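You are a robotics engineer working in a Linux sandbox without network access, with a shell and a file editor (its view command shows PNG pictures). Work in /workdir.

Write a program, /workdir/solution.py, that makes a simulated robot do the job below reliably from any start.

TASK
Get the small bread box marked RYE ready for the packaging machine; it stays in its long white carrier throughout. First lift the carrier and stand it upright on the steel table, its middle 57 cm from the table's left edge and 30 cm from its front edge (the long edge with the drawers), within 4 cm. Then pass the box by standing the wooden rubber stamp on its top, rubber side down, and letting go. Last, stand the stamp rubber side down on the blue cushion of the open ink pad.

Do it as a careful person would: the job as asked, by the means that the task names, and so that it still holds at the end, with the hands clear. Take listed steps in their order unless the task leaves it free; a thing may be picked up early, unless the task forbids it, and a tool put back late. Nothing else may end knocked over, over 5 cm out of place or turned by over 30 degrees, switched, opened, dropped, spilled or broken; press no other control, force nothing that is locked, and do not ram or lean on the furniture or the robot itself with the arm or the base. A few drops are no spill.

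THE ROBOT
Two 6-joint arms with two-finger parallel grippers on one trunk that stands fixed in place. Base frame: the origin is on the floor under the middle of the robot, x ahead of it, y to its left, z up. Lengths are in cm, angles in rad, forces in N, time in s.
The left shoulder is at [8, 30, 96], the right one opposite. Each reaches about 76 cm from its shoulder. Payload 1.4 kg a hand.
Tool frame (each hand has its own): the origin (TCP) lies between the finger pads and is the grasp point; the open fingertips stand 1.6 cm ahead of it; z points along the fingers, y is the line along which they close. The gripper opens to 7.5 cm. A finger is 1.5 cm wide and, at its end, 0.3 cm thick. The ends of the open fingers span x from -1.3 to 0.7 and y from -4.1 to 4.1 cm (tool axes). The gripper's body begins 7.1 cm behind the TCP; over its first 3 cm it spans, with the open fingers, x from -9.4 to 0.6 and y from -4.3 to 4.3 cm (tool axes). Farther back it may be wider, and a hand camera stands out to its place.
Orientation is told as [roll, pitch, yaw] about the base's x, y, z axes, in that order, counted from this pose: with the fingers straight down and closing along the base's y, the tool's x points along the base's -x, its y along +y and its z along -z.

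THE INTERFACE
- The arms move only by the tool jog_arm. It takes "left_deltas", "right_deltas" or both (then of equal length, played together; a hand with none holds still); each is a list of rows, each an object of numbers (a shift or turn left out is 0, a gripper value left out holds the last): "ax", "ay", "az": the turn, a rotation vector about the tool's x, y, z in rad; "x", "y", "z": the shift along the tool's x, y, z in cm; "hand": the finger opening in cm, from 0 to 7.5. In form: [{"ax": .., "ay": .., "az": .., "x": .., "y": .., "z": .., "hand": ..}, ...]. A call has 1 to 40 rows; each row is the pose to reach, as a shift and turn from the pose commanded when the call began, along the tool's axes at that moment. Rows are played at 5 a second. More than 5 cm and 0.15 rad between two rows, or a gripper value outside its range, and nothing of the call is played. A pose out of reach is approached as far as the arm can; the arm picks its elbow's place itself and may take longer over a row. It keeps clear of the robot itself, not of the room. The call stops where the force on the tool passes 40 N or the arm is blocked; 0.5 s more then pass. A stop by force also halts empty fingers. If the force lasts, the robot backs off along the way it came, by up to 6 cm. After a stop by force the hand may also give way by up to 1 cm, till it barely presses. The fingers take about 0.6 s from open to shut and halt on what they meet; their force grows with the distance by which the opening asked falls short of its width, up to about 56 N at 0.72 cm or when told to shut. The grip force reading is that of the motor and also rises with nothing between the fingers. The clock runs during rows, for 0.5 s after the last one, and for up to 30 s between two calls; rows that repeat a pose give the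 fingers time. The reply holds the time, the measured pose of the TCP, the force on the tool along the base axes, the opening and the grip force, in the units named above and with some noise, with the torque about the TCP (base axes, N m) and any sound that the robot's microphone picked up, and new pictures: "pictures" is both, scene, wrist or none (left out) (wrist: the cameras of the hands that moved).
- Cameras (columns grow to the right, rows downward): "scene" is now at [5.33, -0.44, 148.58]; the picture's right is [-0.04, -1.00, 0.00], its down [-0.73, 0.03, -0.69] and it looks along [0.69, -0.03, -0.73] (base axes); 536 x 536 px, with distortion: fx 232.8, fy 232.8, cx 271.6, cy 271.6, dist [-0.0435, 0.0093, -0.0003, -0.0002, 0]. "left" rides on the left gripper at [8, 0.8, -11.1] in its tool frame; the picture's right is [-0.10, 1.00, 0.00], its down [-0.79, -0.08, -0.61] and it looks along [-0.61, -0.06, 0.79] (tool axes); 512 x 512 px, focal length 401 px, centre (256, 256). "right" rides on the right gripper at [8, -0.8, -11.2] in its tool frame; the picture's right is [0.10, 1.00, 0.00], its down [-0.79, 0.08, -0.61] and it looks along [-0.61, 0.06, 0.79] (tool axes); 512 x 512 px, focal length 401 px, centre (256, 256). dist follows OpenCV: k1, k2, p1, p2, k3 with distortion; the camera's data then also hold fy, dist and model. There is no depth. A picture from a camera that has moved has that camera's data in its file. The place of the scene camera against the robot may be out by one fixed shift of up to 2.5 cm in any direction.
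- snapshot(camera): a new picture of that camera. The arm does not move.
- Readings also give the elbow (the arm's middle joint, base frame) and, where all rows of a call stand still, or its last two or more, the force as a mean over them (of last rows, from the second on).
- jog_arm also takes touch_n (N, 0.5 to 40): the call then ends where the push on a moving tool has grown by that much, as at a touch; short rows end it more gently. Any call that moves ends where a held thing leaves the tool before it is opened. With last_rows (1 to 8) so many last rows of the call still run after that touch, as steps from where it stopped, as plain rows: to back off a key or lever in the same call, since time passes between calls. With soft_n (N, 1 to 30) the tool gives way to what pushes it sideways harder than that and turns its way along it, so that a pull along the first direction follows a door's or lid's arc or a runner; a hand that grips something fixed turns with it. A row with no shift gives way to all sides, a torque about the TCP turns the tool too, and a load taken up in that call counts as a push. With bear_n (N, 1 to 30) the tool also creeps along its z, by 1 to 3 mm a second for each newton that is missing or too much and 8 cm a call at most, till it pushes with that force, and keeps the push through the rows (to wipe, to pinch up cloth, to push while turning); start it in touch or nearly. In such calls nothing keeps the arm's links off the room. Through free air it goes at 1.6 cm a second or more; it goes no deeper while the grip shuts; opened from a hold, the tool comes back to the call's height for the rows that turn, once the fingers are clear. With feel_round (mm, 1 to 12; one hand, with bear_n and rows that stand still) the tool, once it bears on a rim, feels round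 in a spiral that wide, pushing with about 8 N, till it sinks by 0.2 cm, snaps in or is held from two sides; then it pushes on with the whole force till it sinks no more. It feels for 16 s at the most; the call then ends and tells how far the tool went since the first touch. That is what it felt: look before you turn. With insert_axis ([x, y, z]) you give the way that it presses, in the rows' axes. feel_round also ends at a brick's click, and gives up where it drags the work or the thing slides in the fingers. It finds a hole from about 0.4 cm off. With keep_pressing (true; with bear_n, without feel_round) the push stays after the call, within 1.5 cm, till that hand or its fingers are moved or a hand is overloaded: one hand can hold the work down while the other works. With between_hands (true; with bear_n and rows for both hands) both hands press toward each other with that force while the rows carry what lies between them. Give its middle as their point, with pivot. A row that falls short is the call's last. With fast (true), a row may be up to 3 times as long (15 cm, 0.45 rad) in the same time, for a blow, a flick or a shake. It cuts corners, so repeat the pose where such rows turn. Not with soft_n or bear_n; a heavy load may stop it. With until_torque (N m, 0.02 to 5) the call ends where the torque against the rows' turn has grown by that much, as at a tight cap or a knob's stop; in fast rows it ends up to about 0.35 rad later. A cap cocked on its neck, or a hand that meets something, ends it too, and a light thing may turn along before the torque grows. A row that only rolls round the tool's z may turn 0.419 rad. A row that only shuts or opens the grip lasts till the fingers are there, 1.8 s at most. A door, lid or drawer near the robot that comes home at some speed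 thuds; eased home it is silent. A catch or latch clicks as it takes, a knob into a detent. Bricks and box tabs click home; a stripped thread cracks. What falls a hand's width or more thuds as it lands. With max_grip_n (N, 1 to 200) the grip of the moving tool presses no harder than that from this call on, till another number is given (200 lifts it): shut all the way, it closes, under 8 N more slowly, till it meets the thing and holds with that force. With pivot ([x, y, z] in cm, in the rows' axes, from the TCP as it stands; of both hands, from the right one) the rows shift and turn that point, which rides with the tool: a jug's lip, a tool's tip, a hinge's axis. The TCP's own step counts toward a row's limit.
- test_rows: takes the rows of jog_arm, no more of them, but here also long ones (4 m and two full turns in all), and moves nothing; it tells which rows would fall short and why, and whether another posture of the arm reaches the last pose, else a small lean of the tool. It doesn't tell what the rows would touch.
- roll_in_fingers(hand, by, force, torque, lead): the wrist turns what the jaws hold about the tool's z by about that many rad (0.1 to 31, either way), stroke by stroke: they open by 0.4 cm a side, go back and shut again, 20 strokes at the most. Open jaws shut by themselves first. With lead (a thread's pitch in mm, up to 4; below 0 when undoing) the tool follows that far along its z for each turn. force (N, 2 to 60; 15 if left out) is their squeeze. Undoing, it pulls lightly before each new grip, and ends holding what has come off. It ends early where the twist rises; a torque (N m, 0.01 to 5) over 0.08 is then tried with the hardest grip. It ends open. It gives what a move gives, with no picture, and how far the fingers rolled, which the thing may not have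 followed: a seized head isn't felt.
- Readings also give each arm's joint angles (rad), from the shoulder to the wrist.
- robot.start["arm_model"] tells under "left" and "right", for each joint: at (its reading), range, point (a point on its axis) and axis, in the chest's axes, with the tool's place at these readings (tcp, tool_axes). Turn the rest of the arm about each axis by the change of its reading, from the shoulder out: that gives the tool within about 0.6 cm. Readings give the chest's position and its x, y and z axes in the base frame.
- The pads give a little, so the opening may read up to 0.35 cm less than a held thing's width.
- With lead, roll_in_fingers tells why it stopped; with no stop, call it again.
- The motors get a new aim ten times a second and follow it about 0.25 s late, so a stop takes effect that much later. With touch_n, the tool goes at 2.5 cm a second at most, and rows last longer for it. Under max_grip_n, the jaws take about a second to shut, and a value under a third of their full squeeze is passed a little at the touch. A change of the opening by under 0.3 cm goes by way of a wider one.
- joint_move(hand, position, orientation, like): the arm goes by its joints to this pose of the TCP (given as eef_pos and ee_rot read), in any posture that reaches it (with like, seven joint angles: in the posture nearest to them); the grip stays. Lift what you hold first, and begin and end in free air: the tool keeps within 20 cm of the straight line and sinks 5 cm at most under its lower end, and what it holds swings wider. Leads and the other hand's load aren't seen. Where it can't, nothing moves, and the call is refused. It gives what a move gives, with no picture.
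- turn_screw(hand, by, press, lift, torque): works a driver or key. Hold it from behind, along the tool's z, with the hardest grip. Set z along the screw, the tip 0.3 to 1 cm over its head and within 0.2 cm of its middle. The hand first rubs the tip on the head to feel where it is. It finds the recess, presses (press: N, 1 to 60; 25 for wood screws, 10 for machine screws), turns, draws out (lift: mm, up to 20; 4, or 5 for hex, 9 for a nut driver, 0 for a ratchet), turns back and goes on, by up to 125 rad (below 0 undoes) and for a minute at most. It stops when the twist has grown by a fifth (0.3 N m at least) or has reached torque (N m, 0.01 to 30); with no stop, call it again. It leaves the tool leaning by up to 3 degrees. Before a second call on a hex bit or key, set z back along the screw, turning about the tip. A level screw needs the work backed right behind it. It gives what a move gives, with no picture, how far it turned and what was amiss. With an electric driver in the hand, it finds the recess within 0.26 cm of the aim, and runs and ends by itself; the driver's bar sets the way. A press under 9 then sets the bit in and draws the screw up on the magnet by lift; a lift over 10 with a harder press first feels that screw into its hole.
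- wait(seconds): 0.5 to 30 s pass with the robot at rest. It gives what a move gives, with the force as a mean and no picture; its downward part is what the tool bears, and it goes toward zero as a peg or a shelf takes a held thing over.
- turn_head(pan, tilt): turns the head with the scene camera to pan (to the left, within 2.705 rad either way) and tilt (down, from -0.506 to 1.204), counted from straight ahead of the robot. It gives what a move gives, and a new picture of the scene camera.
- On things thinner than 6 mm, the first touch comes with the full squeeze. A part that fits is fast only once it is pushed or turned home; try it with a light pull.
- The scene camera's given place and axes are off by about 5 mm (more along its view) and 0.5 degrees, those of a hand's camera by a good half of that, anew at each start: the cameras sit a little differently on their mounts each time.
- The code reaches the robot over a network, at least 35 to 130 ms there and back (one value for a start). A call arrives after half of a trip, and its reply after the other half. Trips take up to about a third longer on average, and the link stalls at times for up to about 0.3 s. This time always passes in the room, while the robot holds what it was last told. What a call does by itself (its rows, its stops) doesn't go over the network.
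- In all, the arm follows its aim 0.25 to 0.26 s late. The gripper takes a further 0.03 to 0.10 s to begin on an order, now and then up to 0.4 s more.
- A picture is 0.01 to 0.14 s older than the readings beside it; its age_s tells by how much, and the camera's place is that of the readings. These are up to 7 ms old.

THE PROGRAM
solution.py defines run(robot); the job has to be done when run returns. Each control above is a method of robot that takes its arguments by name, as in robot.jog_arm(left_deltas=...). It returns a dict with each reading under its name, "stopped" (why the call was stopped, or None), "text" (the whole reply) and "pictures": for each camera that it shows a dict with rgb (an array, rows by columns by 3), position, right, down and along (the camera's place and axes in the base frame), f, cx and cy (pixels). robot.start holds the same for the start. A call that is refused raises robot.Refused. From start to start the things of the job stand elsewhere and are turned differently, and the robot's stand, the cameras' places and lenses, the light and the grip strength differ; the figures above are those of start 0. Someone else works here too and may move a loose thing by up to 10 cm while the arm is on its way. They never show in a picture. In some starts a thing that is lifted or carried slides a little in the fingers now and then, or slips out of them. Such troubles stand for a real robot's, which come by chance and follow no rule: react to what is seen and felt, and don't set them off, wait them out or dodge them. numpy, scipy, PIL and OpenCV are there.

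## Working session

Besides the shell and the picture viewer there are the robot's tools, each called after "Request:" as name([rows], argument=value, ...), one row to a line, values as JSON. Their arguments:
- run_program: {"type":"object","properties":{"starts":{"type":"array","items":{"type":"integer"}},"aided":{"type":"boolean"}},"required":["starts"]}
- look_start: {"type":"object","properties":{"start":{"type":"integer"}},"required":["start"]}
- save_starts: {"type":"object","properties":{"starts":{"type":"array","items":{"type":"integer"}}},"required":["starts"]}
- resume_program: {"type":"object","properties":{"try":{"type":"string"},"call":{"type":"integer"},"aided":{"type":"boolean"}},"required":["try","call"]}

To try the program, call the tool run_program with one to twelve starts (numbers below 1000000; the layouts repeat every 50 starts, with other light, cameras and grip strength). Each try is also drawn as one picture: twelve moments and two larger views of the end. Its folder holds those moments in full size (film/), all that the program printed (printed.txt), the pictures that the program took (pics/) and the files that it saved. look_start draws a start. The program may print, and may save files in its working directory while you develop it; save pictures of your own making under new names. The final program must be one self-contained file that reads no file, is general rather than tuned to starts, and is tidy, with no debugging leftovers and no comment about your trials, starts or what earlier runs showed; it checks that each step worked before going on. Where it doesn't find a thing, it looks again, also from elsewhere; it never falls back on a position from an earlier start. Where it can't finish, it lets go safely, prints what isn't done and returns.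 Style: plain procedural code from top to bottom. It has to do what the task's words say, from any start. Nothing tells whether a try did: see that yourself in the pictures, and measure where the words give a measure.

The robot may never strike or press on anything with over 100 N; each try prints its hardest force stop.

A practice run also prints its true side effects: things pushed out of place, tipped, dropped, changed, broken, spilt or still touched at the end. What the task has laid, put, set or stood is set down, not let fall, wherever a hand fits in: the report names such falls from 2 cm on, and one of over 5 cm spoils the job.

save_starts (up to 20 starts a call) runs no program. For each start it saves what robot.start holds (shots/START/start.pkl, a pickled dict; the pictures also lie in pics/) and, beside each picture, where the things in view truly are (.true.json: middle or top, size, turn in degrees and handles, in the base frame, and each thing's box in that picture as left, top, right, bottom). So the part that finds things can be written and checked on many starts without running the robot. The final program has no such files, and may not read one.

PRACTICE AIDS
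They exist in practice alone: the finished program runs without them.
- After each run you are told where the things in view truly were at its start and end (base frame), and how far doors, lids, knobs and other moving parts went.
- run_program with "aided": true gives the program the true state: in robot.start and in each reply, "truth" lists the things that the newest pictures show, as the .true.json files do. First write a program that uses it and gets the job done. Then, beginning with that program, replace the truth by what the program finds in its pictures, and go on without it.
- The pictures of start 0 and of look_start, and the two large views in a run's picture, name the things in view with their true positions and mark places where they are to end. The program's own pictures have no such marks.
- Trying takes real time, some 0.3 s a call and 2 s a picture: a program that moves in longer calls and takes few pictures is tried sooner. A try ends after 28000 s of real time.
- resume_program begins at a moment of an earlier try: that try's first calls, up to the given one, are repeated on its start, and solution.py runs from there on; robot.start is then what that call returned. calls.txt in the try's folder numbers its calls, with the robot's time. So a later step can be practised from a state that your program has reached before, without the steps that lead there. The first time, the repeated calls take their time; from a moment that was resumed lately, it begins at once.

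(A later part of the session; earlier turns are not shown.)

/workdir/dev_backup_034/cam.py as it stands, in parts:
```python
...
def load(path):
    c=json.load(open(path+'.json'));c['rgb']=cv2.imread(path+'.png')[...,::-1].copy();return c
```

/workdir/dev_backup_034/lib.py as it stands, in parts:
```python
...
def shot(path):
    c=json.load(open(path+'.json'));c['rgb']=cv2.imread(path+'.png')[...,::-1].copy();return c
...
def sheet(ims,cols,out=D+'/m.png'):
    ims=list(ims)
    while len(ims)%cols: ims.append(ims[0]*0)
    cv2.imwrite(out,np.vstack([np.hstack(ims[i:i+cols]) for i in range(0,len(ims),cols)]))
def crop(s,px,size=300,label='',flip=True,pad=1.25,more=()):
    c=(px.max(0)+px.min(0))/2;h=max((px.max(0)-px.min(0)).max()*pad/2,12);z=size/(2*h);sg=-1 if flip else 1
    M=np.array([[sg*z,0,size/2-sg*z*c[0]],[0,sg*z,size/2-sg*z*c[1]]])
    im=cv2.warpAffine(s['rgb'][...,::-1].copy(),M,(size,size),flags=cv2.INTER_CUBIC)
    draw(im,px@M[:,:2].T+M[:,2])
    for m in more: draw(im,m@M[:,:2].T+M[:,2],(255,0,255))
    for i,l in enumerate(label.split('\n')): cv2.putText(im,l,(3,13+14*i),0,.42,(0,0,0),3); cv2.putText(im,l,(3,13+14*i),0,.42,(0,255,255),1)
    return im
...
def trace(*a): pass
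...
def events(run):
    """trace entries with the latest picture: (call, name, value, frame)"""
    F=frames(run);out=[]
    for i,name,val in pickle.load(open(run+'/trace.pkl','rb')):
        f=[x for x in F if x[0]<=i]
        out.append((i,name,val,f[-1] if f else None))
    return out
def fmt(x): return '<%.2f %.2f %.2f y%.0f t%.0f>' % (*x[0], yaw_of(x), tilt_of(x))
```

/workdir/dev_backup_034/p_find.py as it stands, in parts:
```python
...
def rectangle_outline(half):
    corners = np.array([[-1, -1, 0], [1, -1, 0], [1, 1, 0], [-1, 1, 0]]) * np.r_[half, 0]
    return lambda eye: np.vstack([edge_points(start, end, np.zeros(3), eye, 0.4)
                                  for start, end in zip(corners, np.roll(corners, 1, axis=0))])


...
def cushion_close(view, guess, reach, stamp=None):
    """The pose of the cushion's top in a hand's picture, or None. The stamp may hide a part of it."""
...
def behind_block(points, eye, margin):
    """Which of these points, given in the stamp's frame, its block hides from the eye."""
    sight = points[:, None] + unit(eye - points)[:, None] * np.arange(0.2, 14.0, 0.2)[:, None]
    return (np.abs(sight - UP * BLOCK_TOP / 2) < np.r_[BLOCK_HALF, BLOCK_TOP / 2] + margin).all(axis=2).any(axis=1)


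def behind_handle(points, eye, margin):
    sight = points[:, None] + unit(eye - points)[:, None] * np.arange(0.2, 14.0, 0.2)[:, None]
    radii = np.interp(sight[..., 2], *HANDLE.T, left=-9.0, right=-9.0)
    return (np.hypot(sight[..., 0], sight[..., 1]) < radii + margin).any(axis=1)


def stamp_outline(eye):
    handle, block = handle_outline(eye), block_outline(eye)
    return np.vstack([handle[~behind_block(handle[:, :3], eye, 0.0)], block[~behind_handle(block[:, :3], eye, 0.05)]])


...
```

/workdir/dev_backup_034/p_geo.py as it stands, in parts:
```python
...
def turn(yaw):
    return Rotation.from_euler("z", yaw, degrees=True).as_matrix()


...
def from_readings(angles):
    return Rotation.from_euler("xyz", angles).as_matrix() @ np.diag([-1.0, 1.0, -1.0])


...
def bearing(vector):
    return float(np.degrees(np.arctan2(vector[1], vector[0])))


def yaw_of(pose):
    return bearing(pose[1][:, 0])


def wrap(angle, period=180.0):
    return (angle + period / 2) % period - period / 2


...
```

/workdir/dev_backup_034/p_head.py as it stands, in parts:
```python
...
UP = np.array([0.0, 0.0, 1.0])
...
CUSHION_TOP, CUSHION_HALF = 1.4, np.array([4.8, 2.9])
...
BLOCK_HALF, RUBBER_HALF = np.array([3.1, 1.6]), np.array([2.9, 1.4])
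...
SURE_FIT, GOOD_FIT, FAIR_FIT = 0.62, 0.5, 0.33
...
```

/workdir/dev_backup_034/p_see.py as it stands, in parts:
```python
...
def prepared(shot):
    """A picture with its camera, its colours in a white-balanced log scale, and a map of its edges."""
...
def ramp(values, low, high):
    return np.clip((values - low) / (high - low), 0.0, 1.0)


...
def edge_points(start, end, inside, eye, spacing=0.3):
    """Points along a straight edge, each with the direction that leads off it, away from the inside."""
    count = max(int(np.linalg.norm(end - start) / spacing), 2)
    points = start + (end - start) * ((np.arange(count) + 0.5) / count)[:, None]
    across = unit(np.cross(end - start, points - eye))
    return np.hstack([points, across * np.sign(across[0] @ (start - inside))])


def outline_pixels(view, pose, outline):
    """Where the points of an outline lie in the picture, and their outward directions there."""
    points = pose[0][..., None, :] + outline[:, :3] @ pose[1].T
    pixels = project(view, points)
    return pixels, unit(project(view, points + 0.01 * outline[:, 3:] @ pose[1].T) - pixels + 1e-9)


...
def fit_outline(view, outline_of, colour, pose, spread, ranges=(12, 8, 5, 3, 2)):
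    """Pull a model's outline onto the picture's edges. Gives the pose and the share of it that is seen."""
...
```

View /workdir/runs/035_start156/film.png

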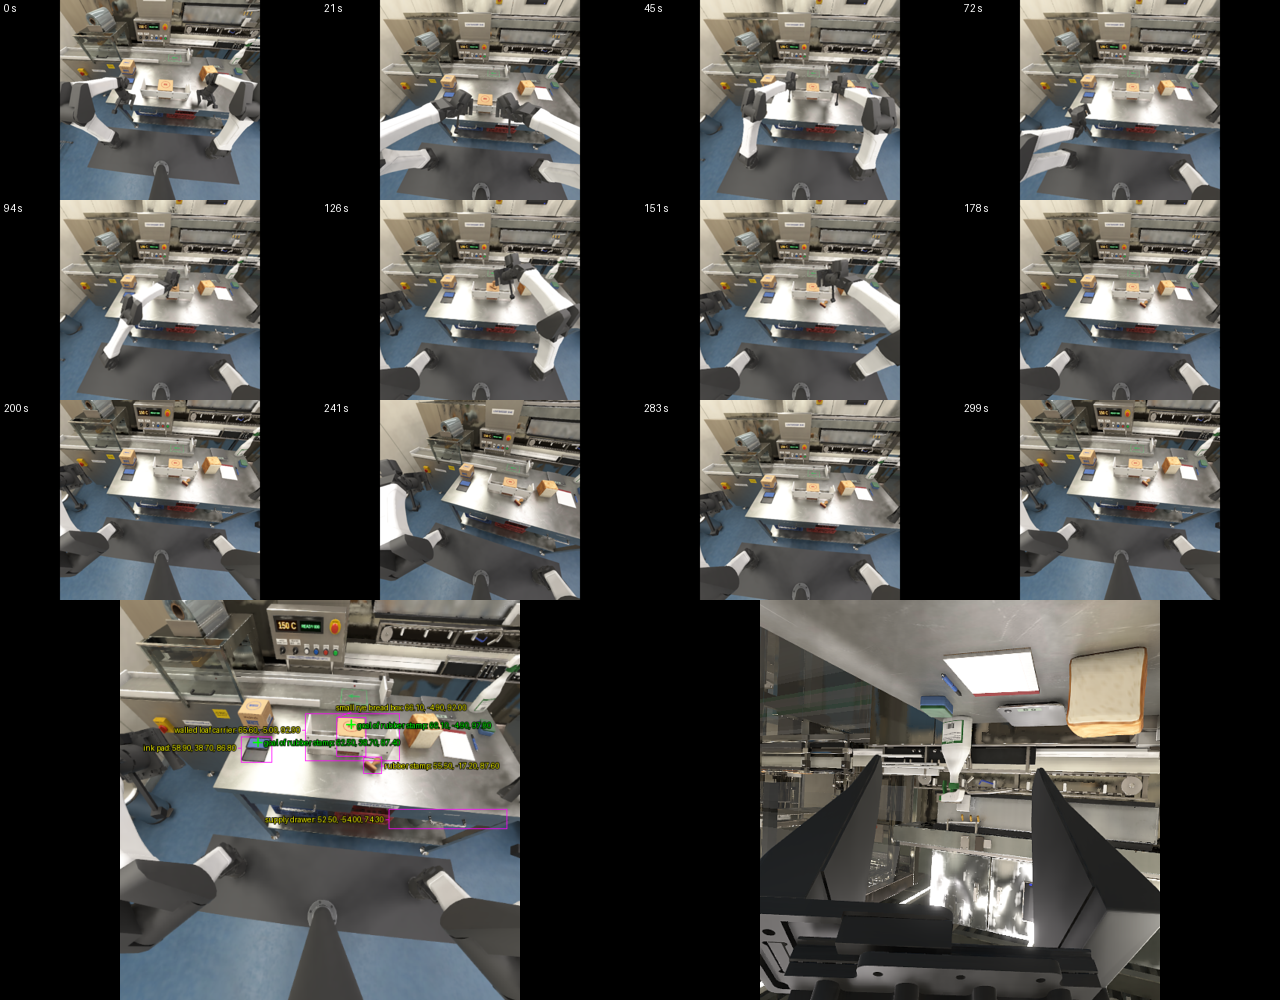

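```bash
cd /workdir/dev; grep -n "FAKE" ../runs/035_start167/log.txt; n=$(grep -n FAKE ../runs/035_start167/log.txt | cut -d: -f1); sed -n "$((n-42)),$((n+5))p" ../runs/035_start167/log.txt | cut -c1-240; ls ../runs/035_start167/pics | sed -n 1,60p | grep png
```

```text
105:>> FAKE drop (0, 0.62)
#30 snapshot ['left']
#31 snapshot ['right']
>> carry ({left: 3.62, right: 1.56}, {left: 0.00, right: 0.01})
#32 l [68.7, 3.6, 101.8] dip 18 hd 0 q 0.86 Fz -7 w 0.78 t 44
#32 r [69.8, -33.7, 100.5] dip 29 hd -0 q 1.06 Fz -7 w 0.78 t 44
      = walled loaf carrier [71.1, -15.2, 96.7] y0.0 t0
#33 snapshot ['left']
#34 snapshot ['right']
>> carry ({left: 3.62, right: 1.56}, {left: 0.02, right: 0.00})
#35 l [68.5, 3.5, 97.8] dip 19 hd 0 q 0.96 Fz 0 w 0.78 t 47
#35 r [69.6, -33.7, 96.6] dip 30 hd 0 q 1.16 Fz 2 w 0.78 t 47
      = walled loaf carrier [70.8, -15.2, 93.0] y0.0 t1
#36 l [68.5, 3.6, 97.8] dip 19 hd 0 q 0.96 Fz 1 w 0.78 t 48
#36 r [69.6, -33.8, 96.7] dip 30 hd -0 q 1.16 Fz -1 w 0.78 t 48
#37 l [68.6, 3.6, 97.8] dip 19 hd 0 q 0.96 Fz 0 w 7.48 t 50
#37 r [69.6, -33.8, 96.6] dip 30 hd 0 q 1.16 Fz 0 w 7.45 t 50
      = walled loaf carrier [70.8, -15.2, 92.9] y0.0 t0
#38 l [56.8, 3.5, 104.1] dip 20 hd 0 q 1.48 Fz 0 w 7.48 t 53
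#38 r [57.7, -33.6, 103.2] dip 31 hd -0 q 1.66 Fz 2 w 7.45 t 53
#39 l [28.1, 48.0, 109.8] dip 35 hd 25 q 2.00 Fz -6 w 7.48 t 57
#39 r [28.2, -48.1, 109.6] dip 36 hd -25 q 2.00 Fz -3 w 7.45 t 57
#40 turn_head [0.08, 0.87]
>> survey {carrier: <71.1 -15.3 86.0 y-0 t0>, lid: <71.8 -15.0 97.5 y-1 t0>, cushion: <62.4 26.4 87.4 y171 t0>, boxes: (<82.7 32.7 86.0 y-2 t0>, <81.0 -50.5 86.0 y8 t0>), stamp: <48.4 29.9 86.0 y80 t0>}
>> off goal [-0.04, -0.14, -0.0]
>> stamp plan (left, table, [47.27, 21.88, 86.0], 35, -10, 0, 21.18)
#41 l [37.7, 31.9, 98.5] dip 40 hd -9 q 2.33 Fz 2 w 7.48 t 67
#42 snapshot ['left']
>> stamp first (<48.6 29.3 86.2 y83 t0>, 0.90)
#43 l [45.0, 30.1, 92.8] dip 36 hd -10 q 2.38 Fz 0 w 7.48 t 70
#44 snapshot ['left']
>> stamp near (<48.4 29.4 86.3 y83 t2>, 0.89)
#45 l [48.4, 29.3, 91.9] dip 36 hd -10 q 2.27 Fz -1 w 7.48 t 73
#46 snapshot ['left']
>> stamp near (<48.4 29.3 86.2 y83 t2>, 0.85)
#47 l [48.8, 29.2, 92.2] dip 35 hd -10 q 2.26 Fz -0 w 2.86 t 77
      = rubber stamp [47.8, 29.5, 89.9] y83.0 t0
#48 l [48.5, 29.3, 94.0] dip 36 hd -10 q 2.20 Fz -3 w 2.86 t 78
      = rubber stamp [47.5, 29.5, 91.8] y83.0 t1
#49 snapshot ['left']
>> stamp held (<48.0 29.3 88.1 y83 t1>, 0.82)
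#50 l [48.1, 24.8, 95.1] dip 36 hd -4 q 2.19 Fz 0 w 2.86 t 81
      = rubber stamp [47.1, 25.1, 92.8] y89.0 t1
>> FAKE drop (0, 0.62)
#51 l [48.1, 24.7, 95.2] dip 36 hd -4 q 2.19 Fz 0 w 7.02 t 82
   TEXT heard: thud, thud
      = rubber stamp [90.6, 5.3, 6.2] y93.0 t66
#52 l [48.1, 24.8, 95.3] dip 36 hd -4 q 2.19 Fz -1 w 0.00 t 85
      = rubber stamp [107.3, -3.5, 1.6] y-64.0 t89
000_left.png
000_right.png
000_scene.png
007_scene.png
010_scene.png
011_left.png
012_right.png
018_left.png
019_right.png
022_left.png
023_right.png
025_left.png
026_right.png
028_left.png
029_right.png
032_left.png
033_right.png
035_left.png
036_right.png
038_left.png
039_right.png
047_scene.png
050_left.png
052_left.png
055_left.png
059_left.png
069_scene.png
070_scene.png
071_scene.png
072_scene.png
```

```bash
cd /workdir/dev; cat > t_bias.py <<'E'
from lib import *
rows=[]
for run in sorted(glob.glob('../runs/0[23]*')):
    n=int(os.path.basename(run)[:3])
    if n<int(sys.argv[1]) or not os.path.exists(run+'/log.pkl'): continue
    if 'Done.' not in open(run+'/printed.txt').read(): continue
    L=pickle.load(open(run+'/log.pkl','rb'));T={}
    TR=pickle.load(open(run+'/trace.pkl','rb'))
    for l in L:
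        for t in l[1].get('truth',[]): T[t['name']+('T' if 'top' in t else '')]=t
    if 'ink padT' not in T or 'rubber stamp' not in T: continue
    plan=[v for i,nm,v in TR if nm=='stamp plan' and v[1]=='cushion'][-1]
    on=[v for i,nm,v in TR if nm=='on cushion'][-1]
    d=np.array(T['rubber stamp']['centre'])-T['ink padT']['top']
    dp=turn(-T['ink padT']['yaw'])@d; dh=turn(-plan[5])@d
    dy=np.radians(wrap(T['rubber stamp']['yaw']-T['ink padT']['yaw']))
    over=np.abs(dp[:2])+np.abs(turn(np.degrees(dy))[:2,:2])@RUBBER_HALF-CUSHION_HALF
    rows.append([*dh[:2],*over,plan[3],plan[0]=='left'])
    print(os.path.basename(run),plan[0][0],'dip',plan[3],'hd',plan[5],'hand frame',dh[:2].round(1),'pad frame',dp[:2].round(1),'dyaw %.0f'%np.degrees(dy),'over',over.round(2),'seen',on[0][:2].round(1),on[3].round(2))
r=np.array(rows,float);print(len(r),r.mean(0).round(2),r.std(0).round(2))
for s in (0,1): print(s,r[r[:,5]==s].mean(0).round(2),r[r[:,5]==s].std(0).round(2),(r[:,5]==s).sum())
E
python3 t_bias.py 28
```

```text
028_start121 l dip 35 hd -30 hand frame [-1.2  0.6] pad frame [1.  0.9] dyaw 1 over [-0.83 -0.57] seen [0.6 0.1] [-1.33 -1.34]
028_start122 l dip 35 hd 0 hand frame [-1.3  0.3] pad frame [ 1.2 -0.6] dyaw -3 over [-0.65 -0.72] seen [-0.3  0.2] [-1.51 -1.15]
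028_start123 l dip 35 hd -20 hand frame [-1.  -0.4] pad frame [-0.9 -0.6] dyaw 1 over [-0.95 -0.85] seen [0.  0.2] [-1.84 -1.19]
028_start124 l dip 35 hd -10 hand frame [-1.4 -0.5] pad frame [-1.4  0.5] dyaw -1 over [-0.44 -0.97] seen [-0.7 -0.4] [-1.21 -1.05]
028_start125 r dip 22 hd 50 hand frame [-1.  -0.1] pad frame [ 0.8 -0.6] dyaw -2 over [-1.05 -0.8 ] seen [-0.1 -0.1] [-1.75 -1.23]
028_start126 l dip 35 hd -30 hand frame [-0.5 -0.1] pad frame [-0.5  0.2] dyaw -2 over [-1.36 -1.19] seen [ 0.3 -0.6] [-1.58 -0.86]
028_start127 l dip 35 hd 30 hand frame [-1.1  0.1] pad frame [-0.5  1. ] dyaw -1 over [-1.38 -0.45] seen [-0.1  0.2] [-1.78 -1.18]
028_start128 l dip 35 hd -10 hand frame [-1.4  0.4] pad frame [-0.8  1.2] dyaw -2 over [-1.03 -0.23] seen [-0.1  1. ] [-1.81 -0.49]
028_start129 l dip 35 hd 20 hand frame [-0.2 -0.3] pad frame [-0.4  0.1] dyaw -2 over [-1.47 -1.26] seen [-0.3 -0.7] [-1.6  -0.77]
028_start161 r dip 22 hd 70 hand frame [-1.3  0.4] pad frame [ 1.1 -0.8] dyaw -2 over [-0.75 -0.6 ] seen [-0.2  0.2] [-1.67 -1.19]
028_start162 l dip 35 hd 0 hand frame [-1.1  0.3] pad frame [-1.1  0.2] dyaw 0 over [-0.79 -1.26] seen [0.  0.1] [-1.88 -1.34]
029_start155 l dip 35 hd -10 hand frame [-0.1 -0.2] pad frame [-0.2  0. ] dyaw -1 over [-1.65 -1.42] seen [-0.2 -0.4] [-1.67 -1.05]
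030_start219 l dip 35 hd -20 hand frame [-0.5 -0.6] pad frame [ 0.4 -0.7] dyaw 0 over [-1.5 -0.8] seen [-0.9 -0. ] [-0.99 -1.42]
030_start253 l dip 35 hd -10 hand frame [-0.4 -0.3] pad frame [-0.2  0.4] dyaw 1 over [-1.72 -1.03] seen [-0.3 -0.4] [-1.58 -1.03]
030_start256 l dip 35 hd 0 hand frame [-0.4  0.1] pad frame [0.1 0.4] dyaw -1 over [-1.77 -1.05] seen [ 0.  -0.2] [-1.88 -1.28]
030_start260 l dip 35 hd -30 hand frame [-0.9  0.1] pad frame [-0.6 -0.6] dyaw 1 over [-1.31 -0.81] seen [-0.  0.] [-1.89 -1.48]
030_start263 r dip 22 hd 30 hand frame [-0.9 -0.3] pad frame [-0.8 -0.5] dyaw -2 over [-1.08 -0.89] seen [0.5 0.2] [-1.35 -1.22]
030_start266 r dip 22 hd 50 hand frame [-1.3  0. ] pad frame [ 1.  -0.9] dyaw -3 over [-0.83 -0.45] seen [-0.4  0.2] [-1.46 -1.15]
030_start270 l dip 35 hd 0 hand frame [-1.5  0.2] pad frame [-1.3  0.8] dyaw -4 over [-0.51 -0.53] seen [0.4 0.1] [-1.53 -1.37]
030_start272 l dip 35 hd 0 hand frame [-1.7  0.3] pad frame [ 1.6 -0.7] dyaw -2 over [-0.29 -0.67] seen [-0.5  0.2] [-1.35 -1.27]
030_start275 r dip 22 hd 50 hand frame [-1.5  0.1] pad frame [ 1.1 -1. ] dyaw -4 over [-0.71 -0.3 ] seen [-0.4  0.4] [-1.34 -0.75]
030_start277 l dip 35 hd 20 hand frame [-0.2 -0. ] pad frame [-0.1  0.2] dyaw 0 over [-1.8 -1.3] seen [ 0.2 -0.8] [-1.69 -0.63]
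030_start279 l dip 35 hd 20 hand frame [-0.3 -0.3] pad frame [-0.4  0.2] dyaw -1 over [-1.5  -1.21] seen [-0.1 -0.6] [-1.77 -0.82]
033_start201 l dip 26 hd -10 hand frame [-1.  -0.2] pad frame [1.  0.1] dyaw -1 over [-0.88 -1.38] seen [ 0.2 -0.3] [-1.66 -1.19]
033_start219 l dip 35 hd -40 hand frame [-0.8 -0.9] pad frame [ 0.2 -1.2] dyaw 2 over [-1.65 -0.2 ] seen [-0.9  0.2] [-0.83 -0.96]
033_start253 l dip 35 hd -20 hand frame [-0.6  0.1] pad frame [0.4 0.5] dyaw -1 over [-1.53 -0.98] seen [ 0.  -0.3] [-1.87 -1.19]
033_start34 l dip 42 hd 10 hand frame [-1.5  0.2] pad frame [ 1.5 -0.3] dyaw -2 over [-0.38 -1.11] seen [ 0.4 -0.1] [-1.41 -1.31]
033_start62 l dip 35 hd 0 hand frame [-0.5  0.4] pad frame [-0.5  0.4] dyaw -1 over [-1.36 -1.08] seen [0.1 0.2] [-1.75 -1.24]
033_start71 l dip 35 hd -20 hand frame [-1.1  0.6] pad frame [0.8 0.9] dyaw 1 over [-1.03 -0.59] seen [0.4 0.2] [-1.45 -1.21]
034_start300 l dip 35 hd -10 hand frame [-0.5 -0.1] pad frame [-0.1  0.5] dyaw -1 over [-1.78 -0.96] seen [-0.1 -0.4] [-1.78 -1.12]
034_start304 l dip 30 hd 0 hand frame [-1.6 -0.3] pad frame [1.6 0.3] dyaw -1 over [-0.28 -1.12] seen [-0.6 -0.3] [-1.25 -1.16]
034_start305 l dip 35 hd -20 hand frame [-0.5 -0.2] pad frame [-0.2  0.5] dyaw -1 over [-1.72 -0.97] seen [-0.2 -0.1] [-1.73 -1.35]
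034_start80 l dip 30 hd -10 hand frame [-0.6 -0.2] pad frame [ 0.1 -0.6] dyaw -1 over [-1.78 -0.85] seen [-0.2 -0.1] [-1.73 -1.42]
034_start81 l dip 35 hd 10 hand frame [-0.8 -0.3] pad frame [0.1 0.8] dyaw 2 over [-1.71 -0.61] seen [-0.4 -0. ] [-1.46 -1.39]
034_start82 l dip 35 hd 0 hand frame [-1.  -0.1] pad frame [1.  0.2] dyaw 0 over [-0.92 -1.3 ] seen [-0.1  0.1] [-1.82 -1.34]
034_start86 l dip 35 hd -20 hand frame [-0.4 -0.3] pad frame [-0.3  0.4] dyaw -1 over [-1.6  -1.02] seen [-0.3 -0.2] [-1.59 -1.19]
034_start87 l dip 35 hd -20 hand frame [-1.4  0.3] pad frame [ 1.4 -0.4] dyaw -1 over [-0.48 -1.08] seen [ 0.4 -0.1] [-1.51 -1.3 ]
034_start88 l dip 35 hd 10 hand frame [-0.6  1.4] pad frame [ 0.6 -1.4] dyaw 0 over [-1.26 -0.11] seen [0.6 1.1] [-1.26 -0.45]
035_start102 l dip 35 hd 10 hand frame [-1.2 -0.5] pad frame [-1.3  0.2] dyaw -2 over [-0.56 -1.21] seen [-0.3 -0.6] [-1.55 -0.85]
035_start113 r dip 22 hd 20 hand frame [-2.2 -0.1] pad frame [-2.1 -0.2] dyaw 1 over [ 0.27 -1.23] seen [-1.  -0.3] [-0.81 -1.11]
035_start124 l dip 35 hd 0 hand frame [-1.3 -0.1] pad frame [-1.2  0.5] dyaw -2 over [-0.64 -0.92] seen [-0.5 -0.3] [-1.36 -1.04]
035_start135 l dip 35 hd 30 hand frame [-0.5  0.3] pad frame [0.1 0.6] dyaw 0 over [-1.84 -0.9 ] seen [ 0.4 -0.1] [-1.47 -1.34]
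035_start83 l dip 35 hd 0 hand frame [-1.3 -0.6] pad frame [0.4 1.4] dyaw 0 over [-1.52 -0.12] seen [-0.2  0.6] [-1.69 -0.87]
035_start89 r dip 35 hd 50 hand frame [-1.4  0.1] pad frame [ 1. -1.] dyaw -2 over [-0.85 -0.4 ] seen [-0.2  0.3] [-1.6  -1.08]
44 [-9.500e-01 -1.000e-02 -1.110e+00 -8.500e-01  3.295e+01  8.400e-01] [0.47 0.39 0.52 0.35 4.79 0.37]
0 [-1.37  0.03 -0.72 -0.67 23.86  0.  ] [0.38 0.19 0.42 0.3  4.55 0.  ] 7
1 [-8.700e-01 -2.000e-02 -1.190e+00 -8.900e-01  3.468e+01  1.000e+00] [0.45 0.42 0.5  0.35 2.18 0.  ] 37
```

```bash
cd /workdir/dev; cat p_see.py; grep -n "def " p_find.py
```

```text
# ---------------------------------------------------------------- pictures

def prepared(shot):
    """A picture with its camera, its colours in a white-balanced log scale, and a map of its edges."""
    colour = np.log(cv2.GaussianBlur(shot["rgb"].astype(np.float32), (0, 0), 0.8) + 12.0)
    lightness = colour.mean(axis=2)
    chroma = colour - lightness[..., None]
    glare = ramp(colour.max(axis=2), np.log(255.0), np.log(266.0))
    plain = (lightness > np.median(lightness)) & (glare == 0)
    chroma -= np.median(chroma[plain], axis=0)
    warmth = chroma[..., 0] - chroma[..., 2]
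    redness = chroma[..., 0] + chroma[..., 2] - 2 * chroma[..., 1]
    tones = np.dstack([lightness, 1.5 * warmth, redness])
    dx, dy = (cv2.Sobel(tones, cv2.CV_32F, *order, scale=1 / 8) for order in ((1, 0), (0, 1)))
    energy = (dx ** 2 + dy ** 2).sum(axis=2, keepdims=True)
    edges = np.dstack([(dx ** 2 - dy ** 2).sum(axis=2), 2 * (dx * dy).sum(axis=2)]) / (energy + 0.02 ** 2)
    return {"eye": np.array(shot["position"], float), "axes": np.array([shot["right"], shot["down"], shot["along"]]),
            "focal": np.array([shot["f"], shot.get("fy", shot["f"])]), "centre": np.array([shot["cx"], shot["cy"]]),
            "lens": np.array(shot.get("dist", np.zeros(5)), float), "tones": tones, "edges": edges,
            "lightness": lightness, "warmth": warmth, "redness": redness, "glare": glare}


def project(view, points):
    local = (points - view["eye"]) @ view["axes"].T
    x, y = np.moveaxis(local[..., :2] / np.maximum(local[..., 2:], 1.0), -1, 0)
    k1, k2, p1, p2, k3 = view["lens"]
    r2 = np.minimum(x * x + y * y, 4.0)
    gain = 1 + r2 * (k1 + r2 * (k2 + r2 * k3))
    bent = np.stack([x * gain + 2 * p1 * x * y + p2 * (r2 + 2 * x * x),
                     y * gain + 2 * p2 * x * y + p1 * (r2 + 2 * y * y)], axis=-1)
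    return bent * view["focal"] + view["centre"]


def sight_lines(view, pixels):
    flat = ((pixels - view["centre"]) / view["focal"]).reshape(-1, 1, 2)
    flat = cv2.undistortPoints(flat, np.eye(3), view["lens"]).reshape(-1, 2)
    return np.c_[flat, np.ones(len(flat))] @ view["axes"]


def in_picture(view, pixels, border=2):
    return np.all((pixels > border) & (pixels < np.array(view["lightness"].shape[::-1]) - 1 - border), axis=-1)


def sample(image, pixels):
    """The values of an image at these pixels, interpolated."""
    flat = pixels.reshape(-1, 2).astype(np.float32)
    padded = np.resize(flat, (len(flat) // 1024 + 1, 1024, 2))
    values = cv2.remap(image.astype(np.float32), padded, None, cv2.INTER_LINEAR, borderMode=cv2.BORDER_REPLICATE)
    return values.reshape(-1, *image.shape[2:])[:len(flat)].reshape(pixels.shape[:-1] + image.shape[2:])


def ramp(values, low, high):
    return np.clip((values - low) / (high - low), 0.0, 1.0)


def wood_map(view):
    """From 0 to 1: how much each pixel looks like wood or brown card, which glare makes paler."""
    return ramp(view["warmth"] * (1 + view["glare"]), 0.12, 0.4) * ramp(-view["redness"], -0.55, -0.35)


# ---------------------------------------------------------------- fitting models to pictures

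def nudged(pose, change):
    return pose[0] + change[:3], spin(change[3:]) @ pose[1]


def settle_pose(pose, misfit, prior, spread):
    """The pose with the least misfit in pixels that strays from the prior by about the given spread."""
    def errors(change):
        trial = nudged(pose, change)
        strayed = np.r_[trial[0] - prior[0], Rotation.from_matrix(trial[1] @ prior[1].T).as_rotvec(degrees=True)]
        pixels = misfit(trial)
        return np.r_[np.sign(pixels) * np.sqrt(np.log1p(pixels ** 2)), strayed / spread]
    return nudged(pose, least_squares(errors, np.zeros(6), x_scale=[1, 1, 1, 0.1, 0.1, 0.1], max_nfev=12).x)


def edge_points(start, end, inside, eye, spacing=0.3):
    """Points along a straight edge, each with the direction that leads off it, away from the inside."""
    count = max(int(np.linalg.norm(end - start) / spacing), 2)
    points = start + (end - start) * ((np.arange(count) + 0.5) / count)[:, None]
    across = unit(np.cross(end - start, points - eye))
    return np.hstack([points, across * np.sign(across[0] @ (start - inside))])


def outline_pixels(view, pose, outline):
    """Where the points of an outline lie in the picture, and their outward directions there."""
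    points = pose[0][..., None, :] + outline[:, :3] @ pose[1].T
    pixels = project(view, points)
    return pixels, unit(project(view, points + 0.01 * outline[:, 3:] @ pose[1].T) - pixels + 1e-9)


def edge_support(edges, pixels, normals):
    """From -1 to 1: how well the picture's edges at these pixels lie across the normals."""
    along = sample(edges, pixels)
    return along[..., 0] * (normals[..., 0] ** 2 - normals[..., 1] ** 2) + 2 * along[..., 1] * normals.prod(axis=-1)


def fit_outline(view, outline_of, colour, pose, spread, ranges=(12, 8, 5, 3, 2)):
    """Pull a model's outline onto the picture's edges. Gives the pose and the share of it that is seen."""
    prior = pose
    for search in ranges:
        outline = outline_of(pose[1].T @ (view["eye"] - pose[0]))
        pixels, normals = outline_pixels(view, pose, outline)
        shown = in_picture(view, pixels)
        if shown.sum() < 0.4 * len(outline):
            return pose, 0.0
        outline, pixels, normals = outline[shown], pixels[shown], normals[shown]
        steps = np.arange(-search, search + 0.1, 0.5)
        across = pixels[:, None] + steps[:, None] * normals[:, None]
        inner, outer = across - normals[:, None], across + normals[:, None]
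        contrast = np.linalg.norm(sample(view["tones"], inner) - sample(view["tones"], outer), axis=-1)
        leaving = sample(colour, inner - normals[:, None]) - sample(colour, outer + normals[:, None])
        support = edge_support(view["edges"], across, normals[:, None])
        merit = np.sqrt(contrast) * np.maximum(support, 0) * (1.5 + leaving) * np.exp(-0.5 * (steps / search) ** 2)
        best = np.arange(len(across)), merit.argmax(axis=1)
        found = support[best] > 0.3
        targets = across[best]

        def misfit(trial):
            return ((project(view, trial[0] + outline[:, :3] @ trial[1].T) - targets) * normals).sum(axis=1)[found]

        pose = settle_pose(pose, lambda trial: misfit(trial) / max(search / 4, 1.0), prior, spread)
    return pose, float((np.exp(-0.5 * (misfit(pose) / 1.2) ** 2) * support[best][found]).sum() / len(outline))


def outline_scores(view, colour, outline, positions, axes, margin):
    """How well an outline suits the picture at each of these positions, by its edges and its colour."""
    pixels, normals = outline_pixels(view, (positions, axes), outline)
    edges = cv2.GaussianBlur(view["edges"], (0, 0), margin / 2)
    inside, outside = sample(colour, pixels - margin * normals), sample(colour, pixels + margin * normals)
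    merit = edge_support(edges, pixels, normals) + 0.6 * inside - 0.3 * outside
    return (merit * in_picture(view, pixels)).mean(axis=-1)


def best_apart(positions, scores, count, distance):
    """Indices of the best scores, no two of them at nearby positions."""
    scores, chosen = scores.copy(), []
    while len(chosen) < count and np.isfinite(scores.max()):
        chosen.append(int(scores.argmax()))
        scores[np.linalg.norm(positions - positions[chosen[-1]], axis=-1) < distance] = -np.inf
    return chosen


def grid(centre, heading, *spans):
    """Points round a centre, ahead, sideways and up; each span is a half width and a step."""
    offsets = np.stack(np.meshgrid(*(np.arange(-half, half + 1e-6, step) for half, step in spans)), axis=-1)
    return centre + offsets.reshape(-1, 3) @ turn(heading).T
5:def fingers_outline(eye):
10:def camera_error(view, tool):
22:def rectangle_outline(half):
28:def search_level(view, colour, outline_of, places, yaws, count, apart=4.0):
40:def table_corner(view):
44:    def edges(eye):
53:def table_places(table, height, step):
58:def box_silhouette(middle, half, eye, rounding=0.0, spacing=0.3):
70:def loose_boxes(view, table):
81:def cushion_from_afar(view, table):
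95:def cushion_close(view, guess, reach, stamp=None):
99:    def outline_of(eye):
128:def dark_spots(view, radius):
136:def bolt_pixels(view, pose):
140:def carrier_from_afar(view, table, height_spread=0.01):
177:def bolt_heads(view):
196:def carrier_close(view, guess):
227:def bolt_level(view, expected):
243:def knob_of(stamp):
247:def lying(stamp):
251:def handle_outline(eye):
264:def block_outline(eye):
276:def behind_block(points, eye, margin):
282:def behind_handle(points, eye, margin):
288:def stamp_outline(eye):
293:def standing_stamp_close(view, guess, reach):
311:def stamp_about(view, guess, reach, twists, spread):
330:def stamp_again(view, last):
336:def stamp_close(view, guess, reach):
338:    def merit(fit):
347:def stamp_anyhow(view, ground):
358:def resting_outline(rest):
360:    def outline_of(eye):
366:def stamp_from_afar(view, table, boxes):
```

```bash
cd /workdir/dev; sed -n 20,127p p_find.py; cat t_cush.py
```

```text
# ---------------------------------------------------------------- the table, the boxes and the ink pad

def rectangle_outline(half):
    corners = np.array([[-1, -1, 0], [1, -1, 0], [1, 1, 0], [-1, 1, 0]]) * np.r_[half, 0]
    return lambda eye: np.vstack([edge_points(start, end, np.zeros(3), eye, 0.4)
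                                  for start, end in zip(corners, np.roll(corners, 1, axis=0))])


def search_level(view, colour, outline_of, places, yaws, count, apart=4.0):
    """The best fits of a level outline at any of these places and yaws, in the head's picture."""
    if not len(places):
        return []
    eye = view["eye"] - places.mean(axis=0)
    scores = np.array([outline_scores(view, colour, outline_of(turn(-yaw) @ eye), places, turn(yaw), 2)
                       for yaw in yaws])
    return [fit_outline(view, outline_of, colour, (places[index], turn(yaws[scores[:, index].argmax()])),
                        [3, 3, 0.01, 0.01, 0.01, 10], (3, 2, 2))
            for index in best_apart(places, scores.max(axis=0), count, apart)]


def table_corner(view):
    """The pose of the table's front left corner, or None."""
    steel = ramp(view["lightness"] + 2 * view["warmth"] - np.median(view["lightness"]), -1.0, 0.5)

    def edges(eye):
        return np.vstack([edge_points(np.zeros(3), np.array(end), np.array([9.0, -9.0, 0.0]), eye, 1.0)
                          for end in ([45.0, 0.0, 0.0], [0.0, -75.0, 0.0])])

    places = grid(np.array([42.0, 45.0, TABLE_Z]), 0, (24, 0.8), (28, 0.8), (0, 1))
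    pose, quality = search_level(view, steel, edges, places, np.arange(-9, 9.1, 1.5), 1)[0]
    return shifted(pose, -EDGE_GLARE * pose[1][:, 1]) if quality > 0.5 else None


def table_places(table, height, step):
    """Points at a height over the part of the table that the arms can work on."""
    return grid(table[0] + table[1] @ [27, -44, height], yaw_of(table), (28, step), (47, step), (0, 1))


def box_silhouette(middle, half, eye, rounding=0.0, spacing=0.3):
    half, parts = half - rounding, []
    for axis, signs in itertools.product(range(3), itertools.product((-1, 1), repeat=2)):
        corner, along = np.insert(signs, axis, 0) * half, np.eye(3)[axis] * half
        facing = np.delete((eye - middle - corner) * corner, axis) > 0
        if facing[0] != facing[1]:
            parts.append(edge_points(middle + corner - along, middle + corner + along, middle, eye, spacing))
    outline = np.vstack(parts)
    outline[:, :3] += rounding * outline[:, 3:]
    return outline


def loose_boxes(view, table):
    """The poses of the other bread box and the loaf, which the hands must keep off."""
    kraft, half = wood_map(view), np.array([BOX_HALF, BOX_HALF, BOX_TOP / 2 - 0.25])
    places = table_places(table, 0.0, 0.7)
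    places = places[sample(cv2.blur(kraft, (21, 27)), project(view, places + UP * half[2])) > 0.6]
    fits = search_level(view, kraft, lambda eye: box_silhouette(UP * half[2], half, eye, spacing=0.8),
                        places, np.arange(-45, 45, 7.5), 5, apart=11.0)
    if DEBUG: print('   boxes', [(f[0][0][:2].round().tolist(), round(f[1], 2)) for f in fits])
    return [pose for pose, quality in fits if quality > 0.5]


def cushion_from_afar(view, table):
    """The pose of the blue cushion's top in the head's picture, or None."""
    blue = ramp(-view["warmth"], 0.2, 0.55)
    places = table_places(table, CUSHION_TOP, 0.5)
    places = places[sample(cv2.blur(blue, (7, 7)), project(view, places)) > 0.7]
    fits = []
    for pose, quality in search_level(view, blue, rectangle_outline(CUSHION_HALF), places, np.arange(0, 180, 7.5), 5):
        inside = grid(pose[0], yaw_of(pose), (4, 1), (2, 1), (0, 1))
        fits.append((pose, quality * sample(blue, project(view, inside)).mean()))
    if DEBUG: print('   cushion', [round(f[1], 2) for f in fits])
    pose, quality = max(fits, key=lambda fit: fit[1], default=(None, 0))
    return pose if quality > 0.4 else None


def cushion_close(view, guess, reach, stamp=None):
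    """The pose of the cushion's top in a hand's picture, or None. The stamp may hide a part of it."""
    blue, rim = ramp(-view["warmth"], 0.12, 0.32), rectangle_outline(CUSHION_HALF)

    def outline_of(eye):
        outline = rim(eye)
        if stamp is None:
            return outline
        points, eye = ((guess[0] + part @ guess[1].T - stamp[0]) @ stamp[1] for part in (outline[:, :3], eye))
        return outline[~(behind_block(points, eye, 0.4) | behind_handle(points, eye, 0.4))]

    places = grid(guess[0], bearing(guess[0] - view["eye"]), (reach, reach / 5), (reach, 0.3), (0.65 * reach, 0.22))
    fits = []
    for yaw, roll in itertools.product((-6, 0, 6), (-4, 0, 4)):
        axes = spin(np.radians(roll) * view["axes"][2]) @ guess[1] @ turn(yaw)
        outline = outline_of(axes.T @ (view["eye"] - guess[0]))
        if len(outline) < 15:
            return None
        scores = outline_scores(view, blue, outline, places, axes, 4)
        pose, quality = fit_outline(view, outline_of, blue, (places[scores.argmax()], axes), [3, 3, 2, 3, 3, 4])
        pixels, normals = outline_pixels(view, pose, outline)
        pixels, normals = (values[in_picture(view, pixels)] for values in (pixels, normals))
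        inner, outer = pixels - 4.5 * normals, pixels + 5 * normals
        unframed = np.linalg.norm(sample(view["tones"], inner) - sample(view["tones"], outer), axis=1) < 0.25
        if quality > 0 and (sample(blue, inner) * unframed).mean() < 0.05:
            fits.append((pose, quality * (sample(blue, inner) * (sample(view["warmth"], outer) < 0.4)).mean()))
    if DEBUG: print('   cushion close', np.round([f[1] for f in fits], 2))
    pose, quality = max(fits, key=lambda fit: fit[1], default=(None, 0))
    return pose if quality > 0.4 else None


# ---------------------------------------------------------------- the carrier

from lib import *
ims=[]
for run in sys.argv[1:]:
    for i,cam,p,r,T,now in frames(run):
        if cam=='scene' or 'ink padT' not in T: continue
        t=T['ink padT'];g=(np.array(t['top']),turn(t['yaw']))
        s=shot(p);v=prepared(s)
        if np.linalg.norm(g[0]-v['eye'])>34 or not in_picture(v,project(v,g[0]),20) or (g[0]-v['eye'])@v['axes'][2]<5: continue
        t0=time.time();pose=cushion_close(v,g)
        if pose is None: print(p[-25:],'NONE'); pose=g
        else: print(p[-25:],'w%.1f'%r[cam+'_gripper_width'],(pose[0]-g[0]).round(2),'yaw %.0f tilt %.1f t %.1f'%(wrap(yaw_of(pose)-t['yaw']),tilt_of(pose),time.time()-t0))
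        ims.append(crop(s,outline_pixels(v,pose,rectangle_outline(CUSHION_HALF)(pose[1].T@(v['eye']-pose[0])))[0],300,p[-25:]))
sheet(ims[:30],5)
```

```bash
cd /workdir/dev; cat > t_bias2.py <<'E'
from lib import *
ims=[]
for run in sys.argv[1:]:
    ev=events(run)
    cc=[e for e in ev if e[1]=='cushion close'][-1]; on=[e for e in ev if e[1]=='on cushion'][-1]; sp=[e for e in ev if e[1]=='stamp put'][-1]
    errs={v[0]:v[1] for i,n,v,f in ev if n=='camera error' and v[2]>SURE_FIT}
    for e in (cc,on):
        i,cam,p,r,T,now=e[3]; s=shot(p);v=prepared(s); R=from_readings(r[cam+'_ee_rot'])
        v['eye']-=R@errs.get(cam,np.zeros(3))
        pose=cc[2] if e is cc else cushion_close(v,cc[2],2.5,sp[2][0])
        more=[] if e is cc else [outline_pixels(v,sp[2][0],stamp_outline(sp[2][0][1].T@(v['eye']-sp[2][0][0])))[0]]
        print(run,fmt(pose),T['ink padT']['top'],fmt(sp[2][0]) if more else '',T['rubber stamp']['centre'] if more else '')
        ims.append(crop(s,outline_pixels(v,pose,rectangle_outline(CUSHION_HALF)(pose[1].T@(v['eye']-pose[0])))[0],560,p[-25:],pad=1.5,more=more))
sheet(ims,2)
E
python3 t_bias2.py ../runs/035_start113 ../runs/035_start83
```

```text
../runs/035_start113 <63.60 6.85 87.69 y16 t1> [64.1, 6.8, 87.4]  
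../runs/035_start113 <63.23 6.93 87.83 y16 t1> [64.1, 6.8, 87.4] <63.45 6.60 87.32 y17 t2> [62.1, 6.0, 91.3]
../runs/035_start83 <55.57 33.17 89.42 y130 t7> [56.5, 32.9, 87.4]  
../runs/035_start83 <55.47 33.12 90.07 y129 t6> [56.5, 32.9, 87.4] <55.85 32.72 89.65 y128 t7> [55.2, 32.3, 91.3]
```

View /workdir/dev/m.png

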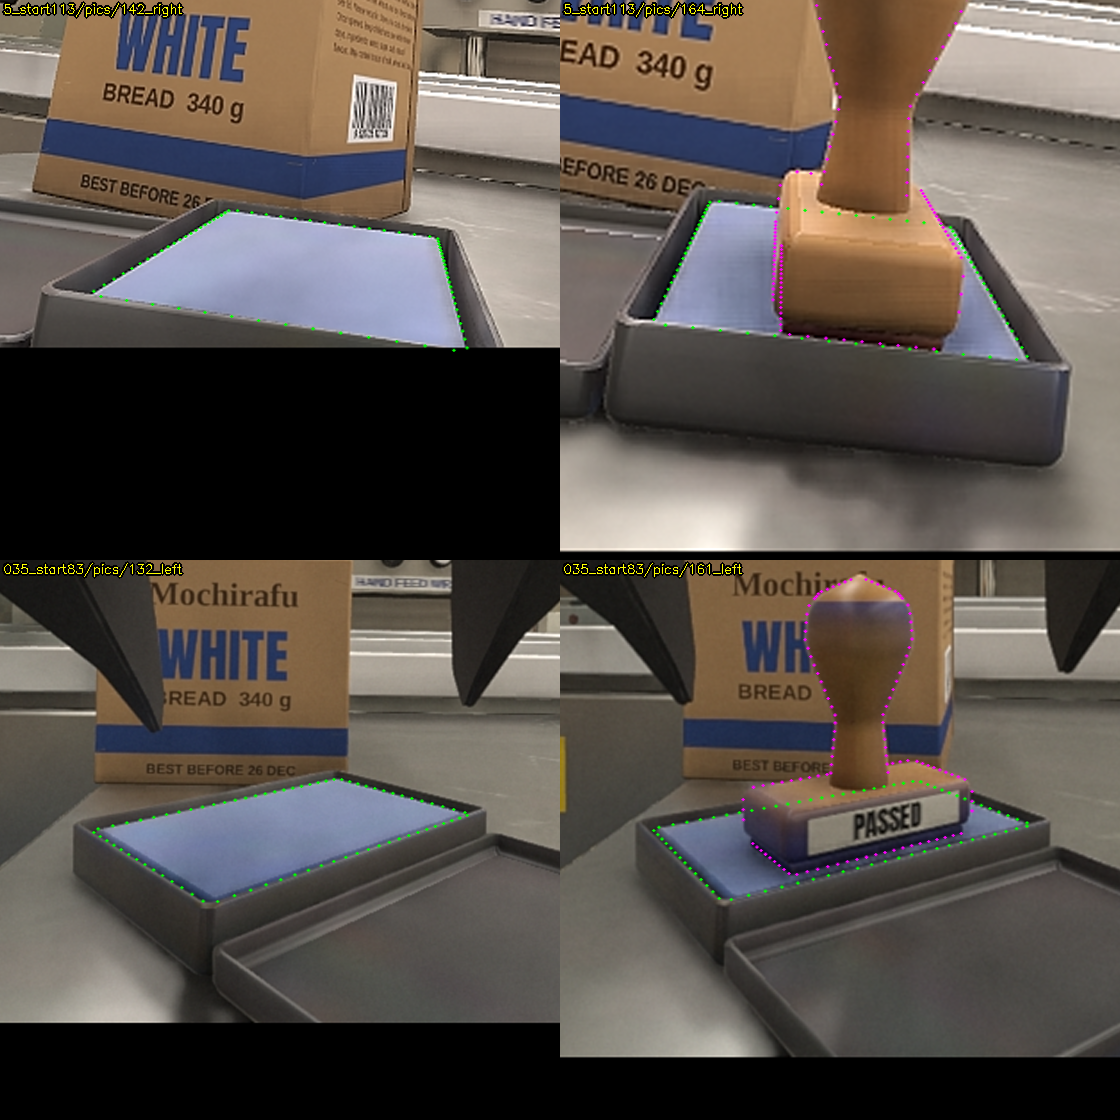

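```bash
cd /workdir/dev; cat > t_bias3.py <<'E'
from lib import *
import multiprocessing as mp
def one(run):
    try:
        if 'Done.' not in open(run+'/printed.txt').read(): return
        ev=events(run)
        cc=[e for e in ev if e[1]=='cushion close'][-1]; on=[e for e in ev if e[1]=='on cushion'][-1]; sp=[e for e in ev if e[1]=='stamp put'][-1]
        errs={v[0]:v[1] for i,n,v,f in ev if n=='camera error' and v[2]>SURE_FIT}
        out={'run':run}
        for key,e in (('empty',cc),('full',on)):
            i,cam,p,r,T,now=e[3]; v=prepared(shot(p)); R=from_readings(r[cam+'_ee_rot'])
            v['eye']-=R@errs.get(cam,np.zeros(3))
            out[key]=(p,v['eye'],cc[2] if key=='empty' else cushion_close(v,cc[2],2.5,sp[2][0]))
        Tl={}
        for l in pickle.load(open(run+'/log.pkl','rb')):
            for t in l[1].get('truth',[]): Tl[t['name']+('T' if 'top' in t else '')]=t
        out.update(stamp=sp[2][0],tstamp=(np.array(Tl['rubber stamp']['centre'])-3.9*UP,turn(Tl['rubber stamp']['yaw'])),tpad=(np.array(Tl['ink padT']['top']),turn(Tl['ink padT']['yaw'])))
        return out if out['full'][2] else None
    except Exception as e: return None
runs=[r for r in sorted(glob.glob('../runs/0[23]*')) if int(os.path.basename(r)[:3])>=26 and os.path.exists(r+'/log.pkl')]
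with mp.Pool(os.cpu_count()) as P: D_=[d for d in P.map(one,runs) if d]
pickle.dump(D_,open('cush.pkl','wb'));print(len(D_),os.cpu_count())
E
time python3 t_bias3.py
```

```text
62 2
real	0m30.491s
user	0m54.946s
sys	0m0.928s
```

```bash
cd /workdir/dev; cat > t_bias4.py <<'E'
from lib import *
D_=pickle.load(open('cush.pkl','rb'))
def model(half,gapw,rimh):
    def outline(eye):
        parts=[];corners=np.array([[-1,-1,0],[1,-1,0],[1,1,0],[-1,1,0]])
        for a,b in zip(corners,np.roll(corners,1,axis=0)):
            out=(a+b)/2; near=out@eye>np.abs(out)@np.r_[half,0]
            size=np.r_[half,0]+near*gapw*np.abs(out)
            parts.append(edge_points(a*size+near*rimh*UP,b*size+near*rimh*UP,np.zeros(3),eye,0.4))
        return np.vstack(parts)
    return outline
V=[]
for d in D_:
    vs={}
    for k in ('empty','full'):
        v=prepared(shot(d[k][0]));v['eye']=d[k][1];v['blue']=ramp(-v['warmth'],0.12,0.32);vs[k]=v
    V.append(vs)
def test(half,gapw,rimh):
    m=model(np.array(half),gapw,rimh);Q=[];E=[];TL=[]
    for d,vs in zip(D_,V):
        g=d['empty'][2];v=vs['empty'];s=half[0]/4.8
        p,q=fit_outline(v,m,v['blue'],(v['eye']+(g[0]-v['eye'])*s,g[1]),[3,3,2,3,3,4]);Q.append(q)
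        g=d['full'][2];v=vs['full'];st=d['stamp'];g=(v['eye']+(g[0]-v['eye'])*s,g[1])
        def of(eye):
            o=m(eye);pts,e=((g[0]+part@g[1].T-st[0])@st[1] for part in (o[:,:3],eye))
            return o[~(behind_block(pts,e,.4)|behind_handle(pts,e,.4))]
        p,q=fit_outline(v,of,v['blue'],g,[3,3,2,3,3,4])
        ax=p[1] if abs(wrap(yaw_of(p)-yaw_of(d['tpad']),360))<90 else p[1]@turn(180)
        e=d['tpad'][1]@(ax.T@(st[0]-p[0]))-(d['tstamp'][0]-d['tpad'][0])
        E.append(turn(-bearing(p[0]-v['eye']))@e);TL.append(np.degrees(np.arccos(min(p[1][:,2]@st[1][:,2],1))))
    E=np.array(E);print(half,gapw,rimh,'q %.3f'%np.mean(Q),'err',np.median(E,0).round(2),'sd',E.std(0).round(2),'tilt diff %.1f'%np.median(TL),flush=True)
for a in eval(sys.argv[1]): test(*a)
E
time python3 t_bias4.py "[((4.8,2.9),0,0),((5.0,3.0),0,0),((5.1,3.1),0,0),((5.0,3.0),.3,.2),((5.1,3.1),.3,.2),((5.1,3.1),.3,.3),((5.2,3.2),.2,.2),((5.0,3.1),.3,.2),((5.1,3.0),.3,.2)]"
```

```text
(4.8, 2.9) 0 0 q 0.945 err [ 1.89 -0.04 -0.42] sd [0.61 0.14 0.24] tilt diff 1.6
(5.0, 3.0) 0 0 q 0.942 err [ 1.03 -0.04 -0.19] sd [0.65 0.12 0.23] tilt diff 1.7
(5.1, 3.1) 0 0 q 0.946 err [ 0.52 -0.04 -0.05] sd [0.58 0.11 0.2 ] tilt diff 1.7
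(5.0, 3.0) 0.3 0.2 q 0.942 err [ 1.12 -0.02 -0.21] sd [0.74 0.17 0.21] tilt diff 1.3
(5.1, 3.1) 0.3 0.2 q 0.945 err [ 0.62 -0.02 -0.07] sd [0.67 0.11 0.19] tilt diff 1.3
(5.1, 3.1) 0.3 0.3 q 0.925 err [ 1.09 -0.02 -0.14] sd [0.79 0.18 0.22] tilt diff 1.3
(5.2, 3.2) 0.2 0.2 q 0.938 err [ 0.27 -0.01  0.05] sd [0.66 0.11 0.2 ] tilt diff 1.3
(5.0, 3.1) 0.3 0.2 q 0.946 err [ 0.75 -0.02 -0.1 ] sd [0.57 0.12 0.16] tilt diff 1.3
(5.1, 3.0) 0.3 0.2 q 0.935 err [ 0.88 -0.03 -0.16] sd [0.85 0.16 0.25] tilt diff 1.4
real	1m4.881s
user	1m1.535s
sys	0m1.539s
```

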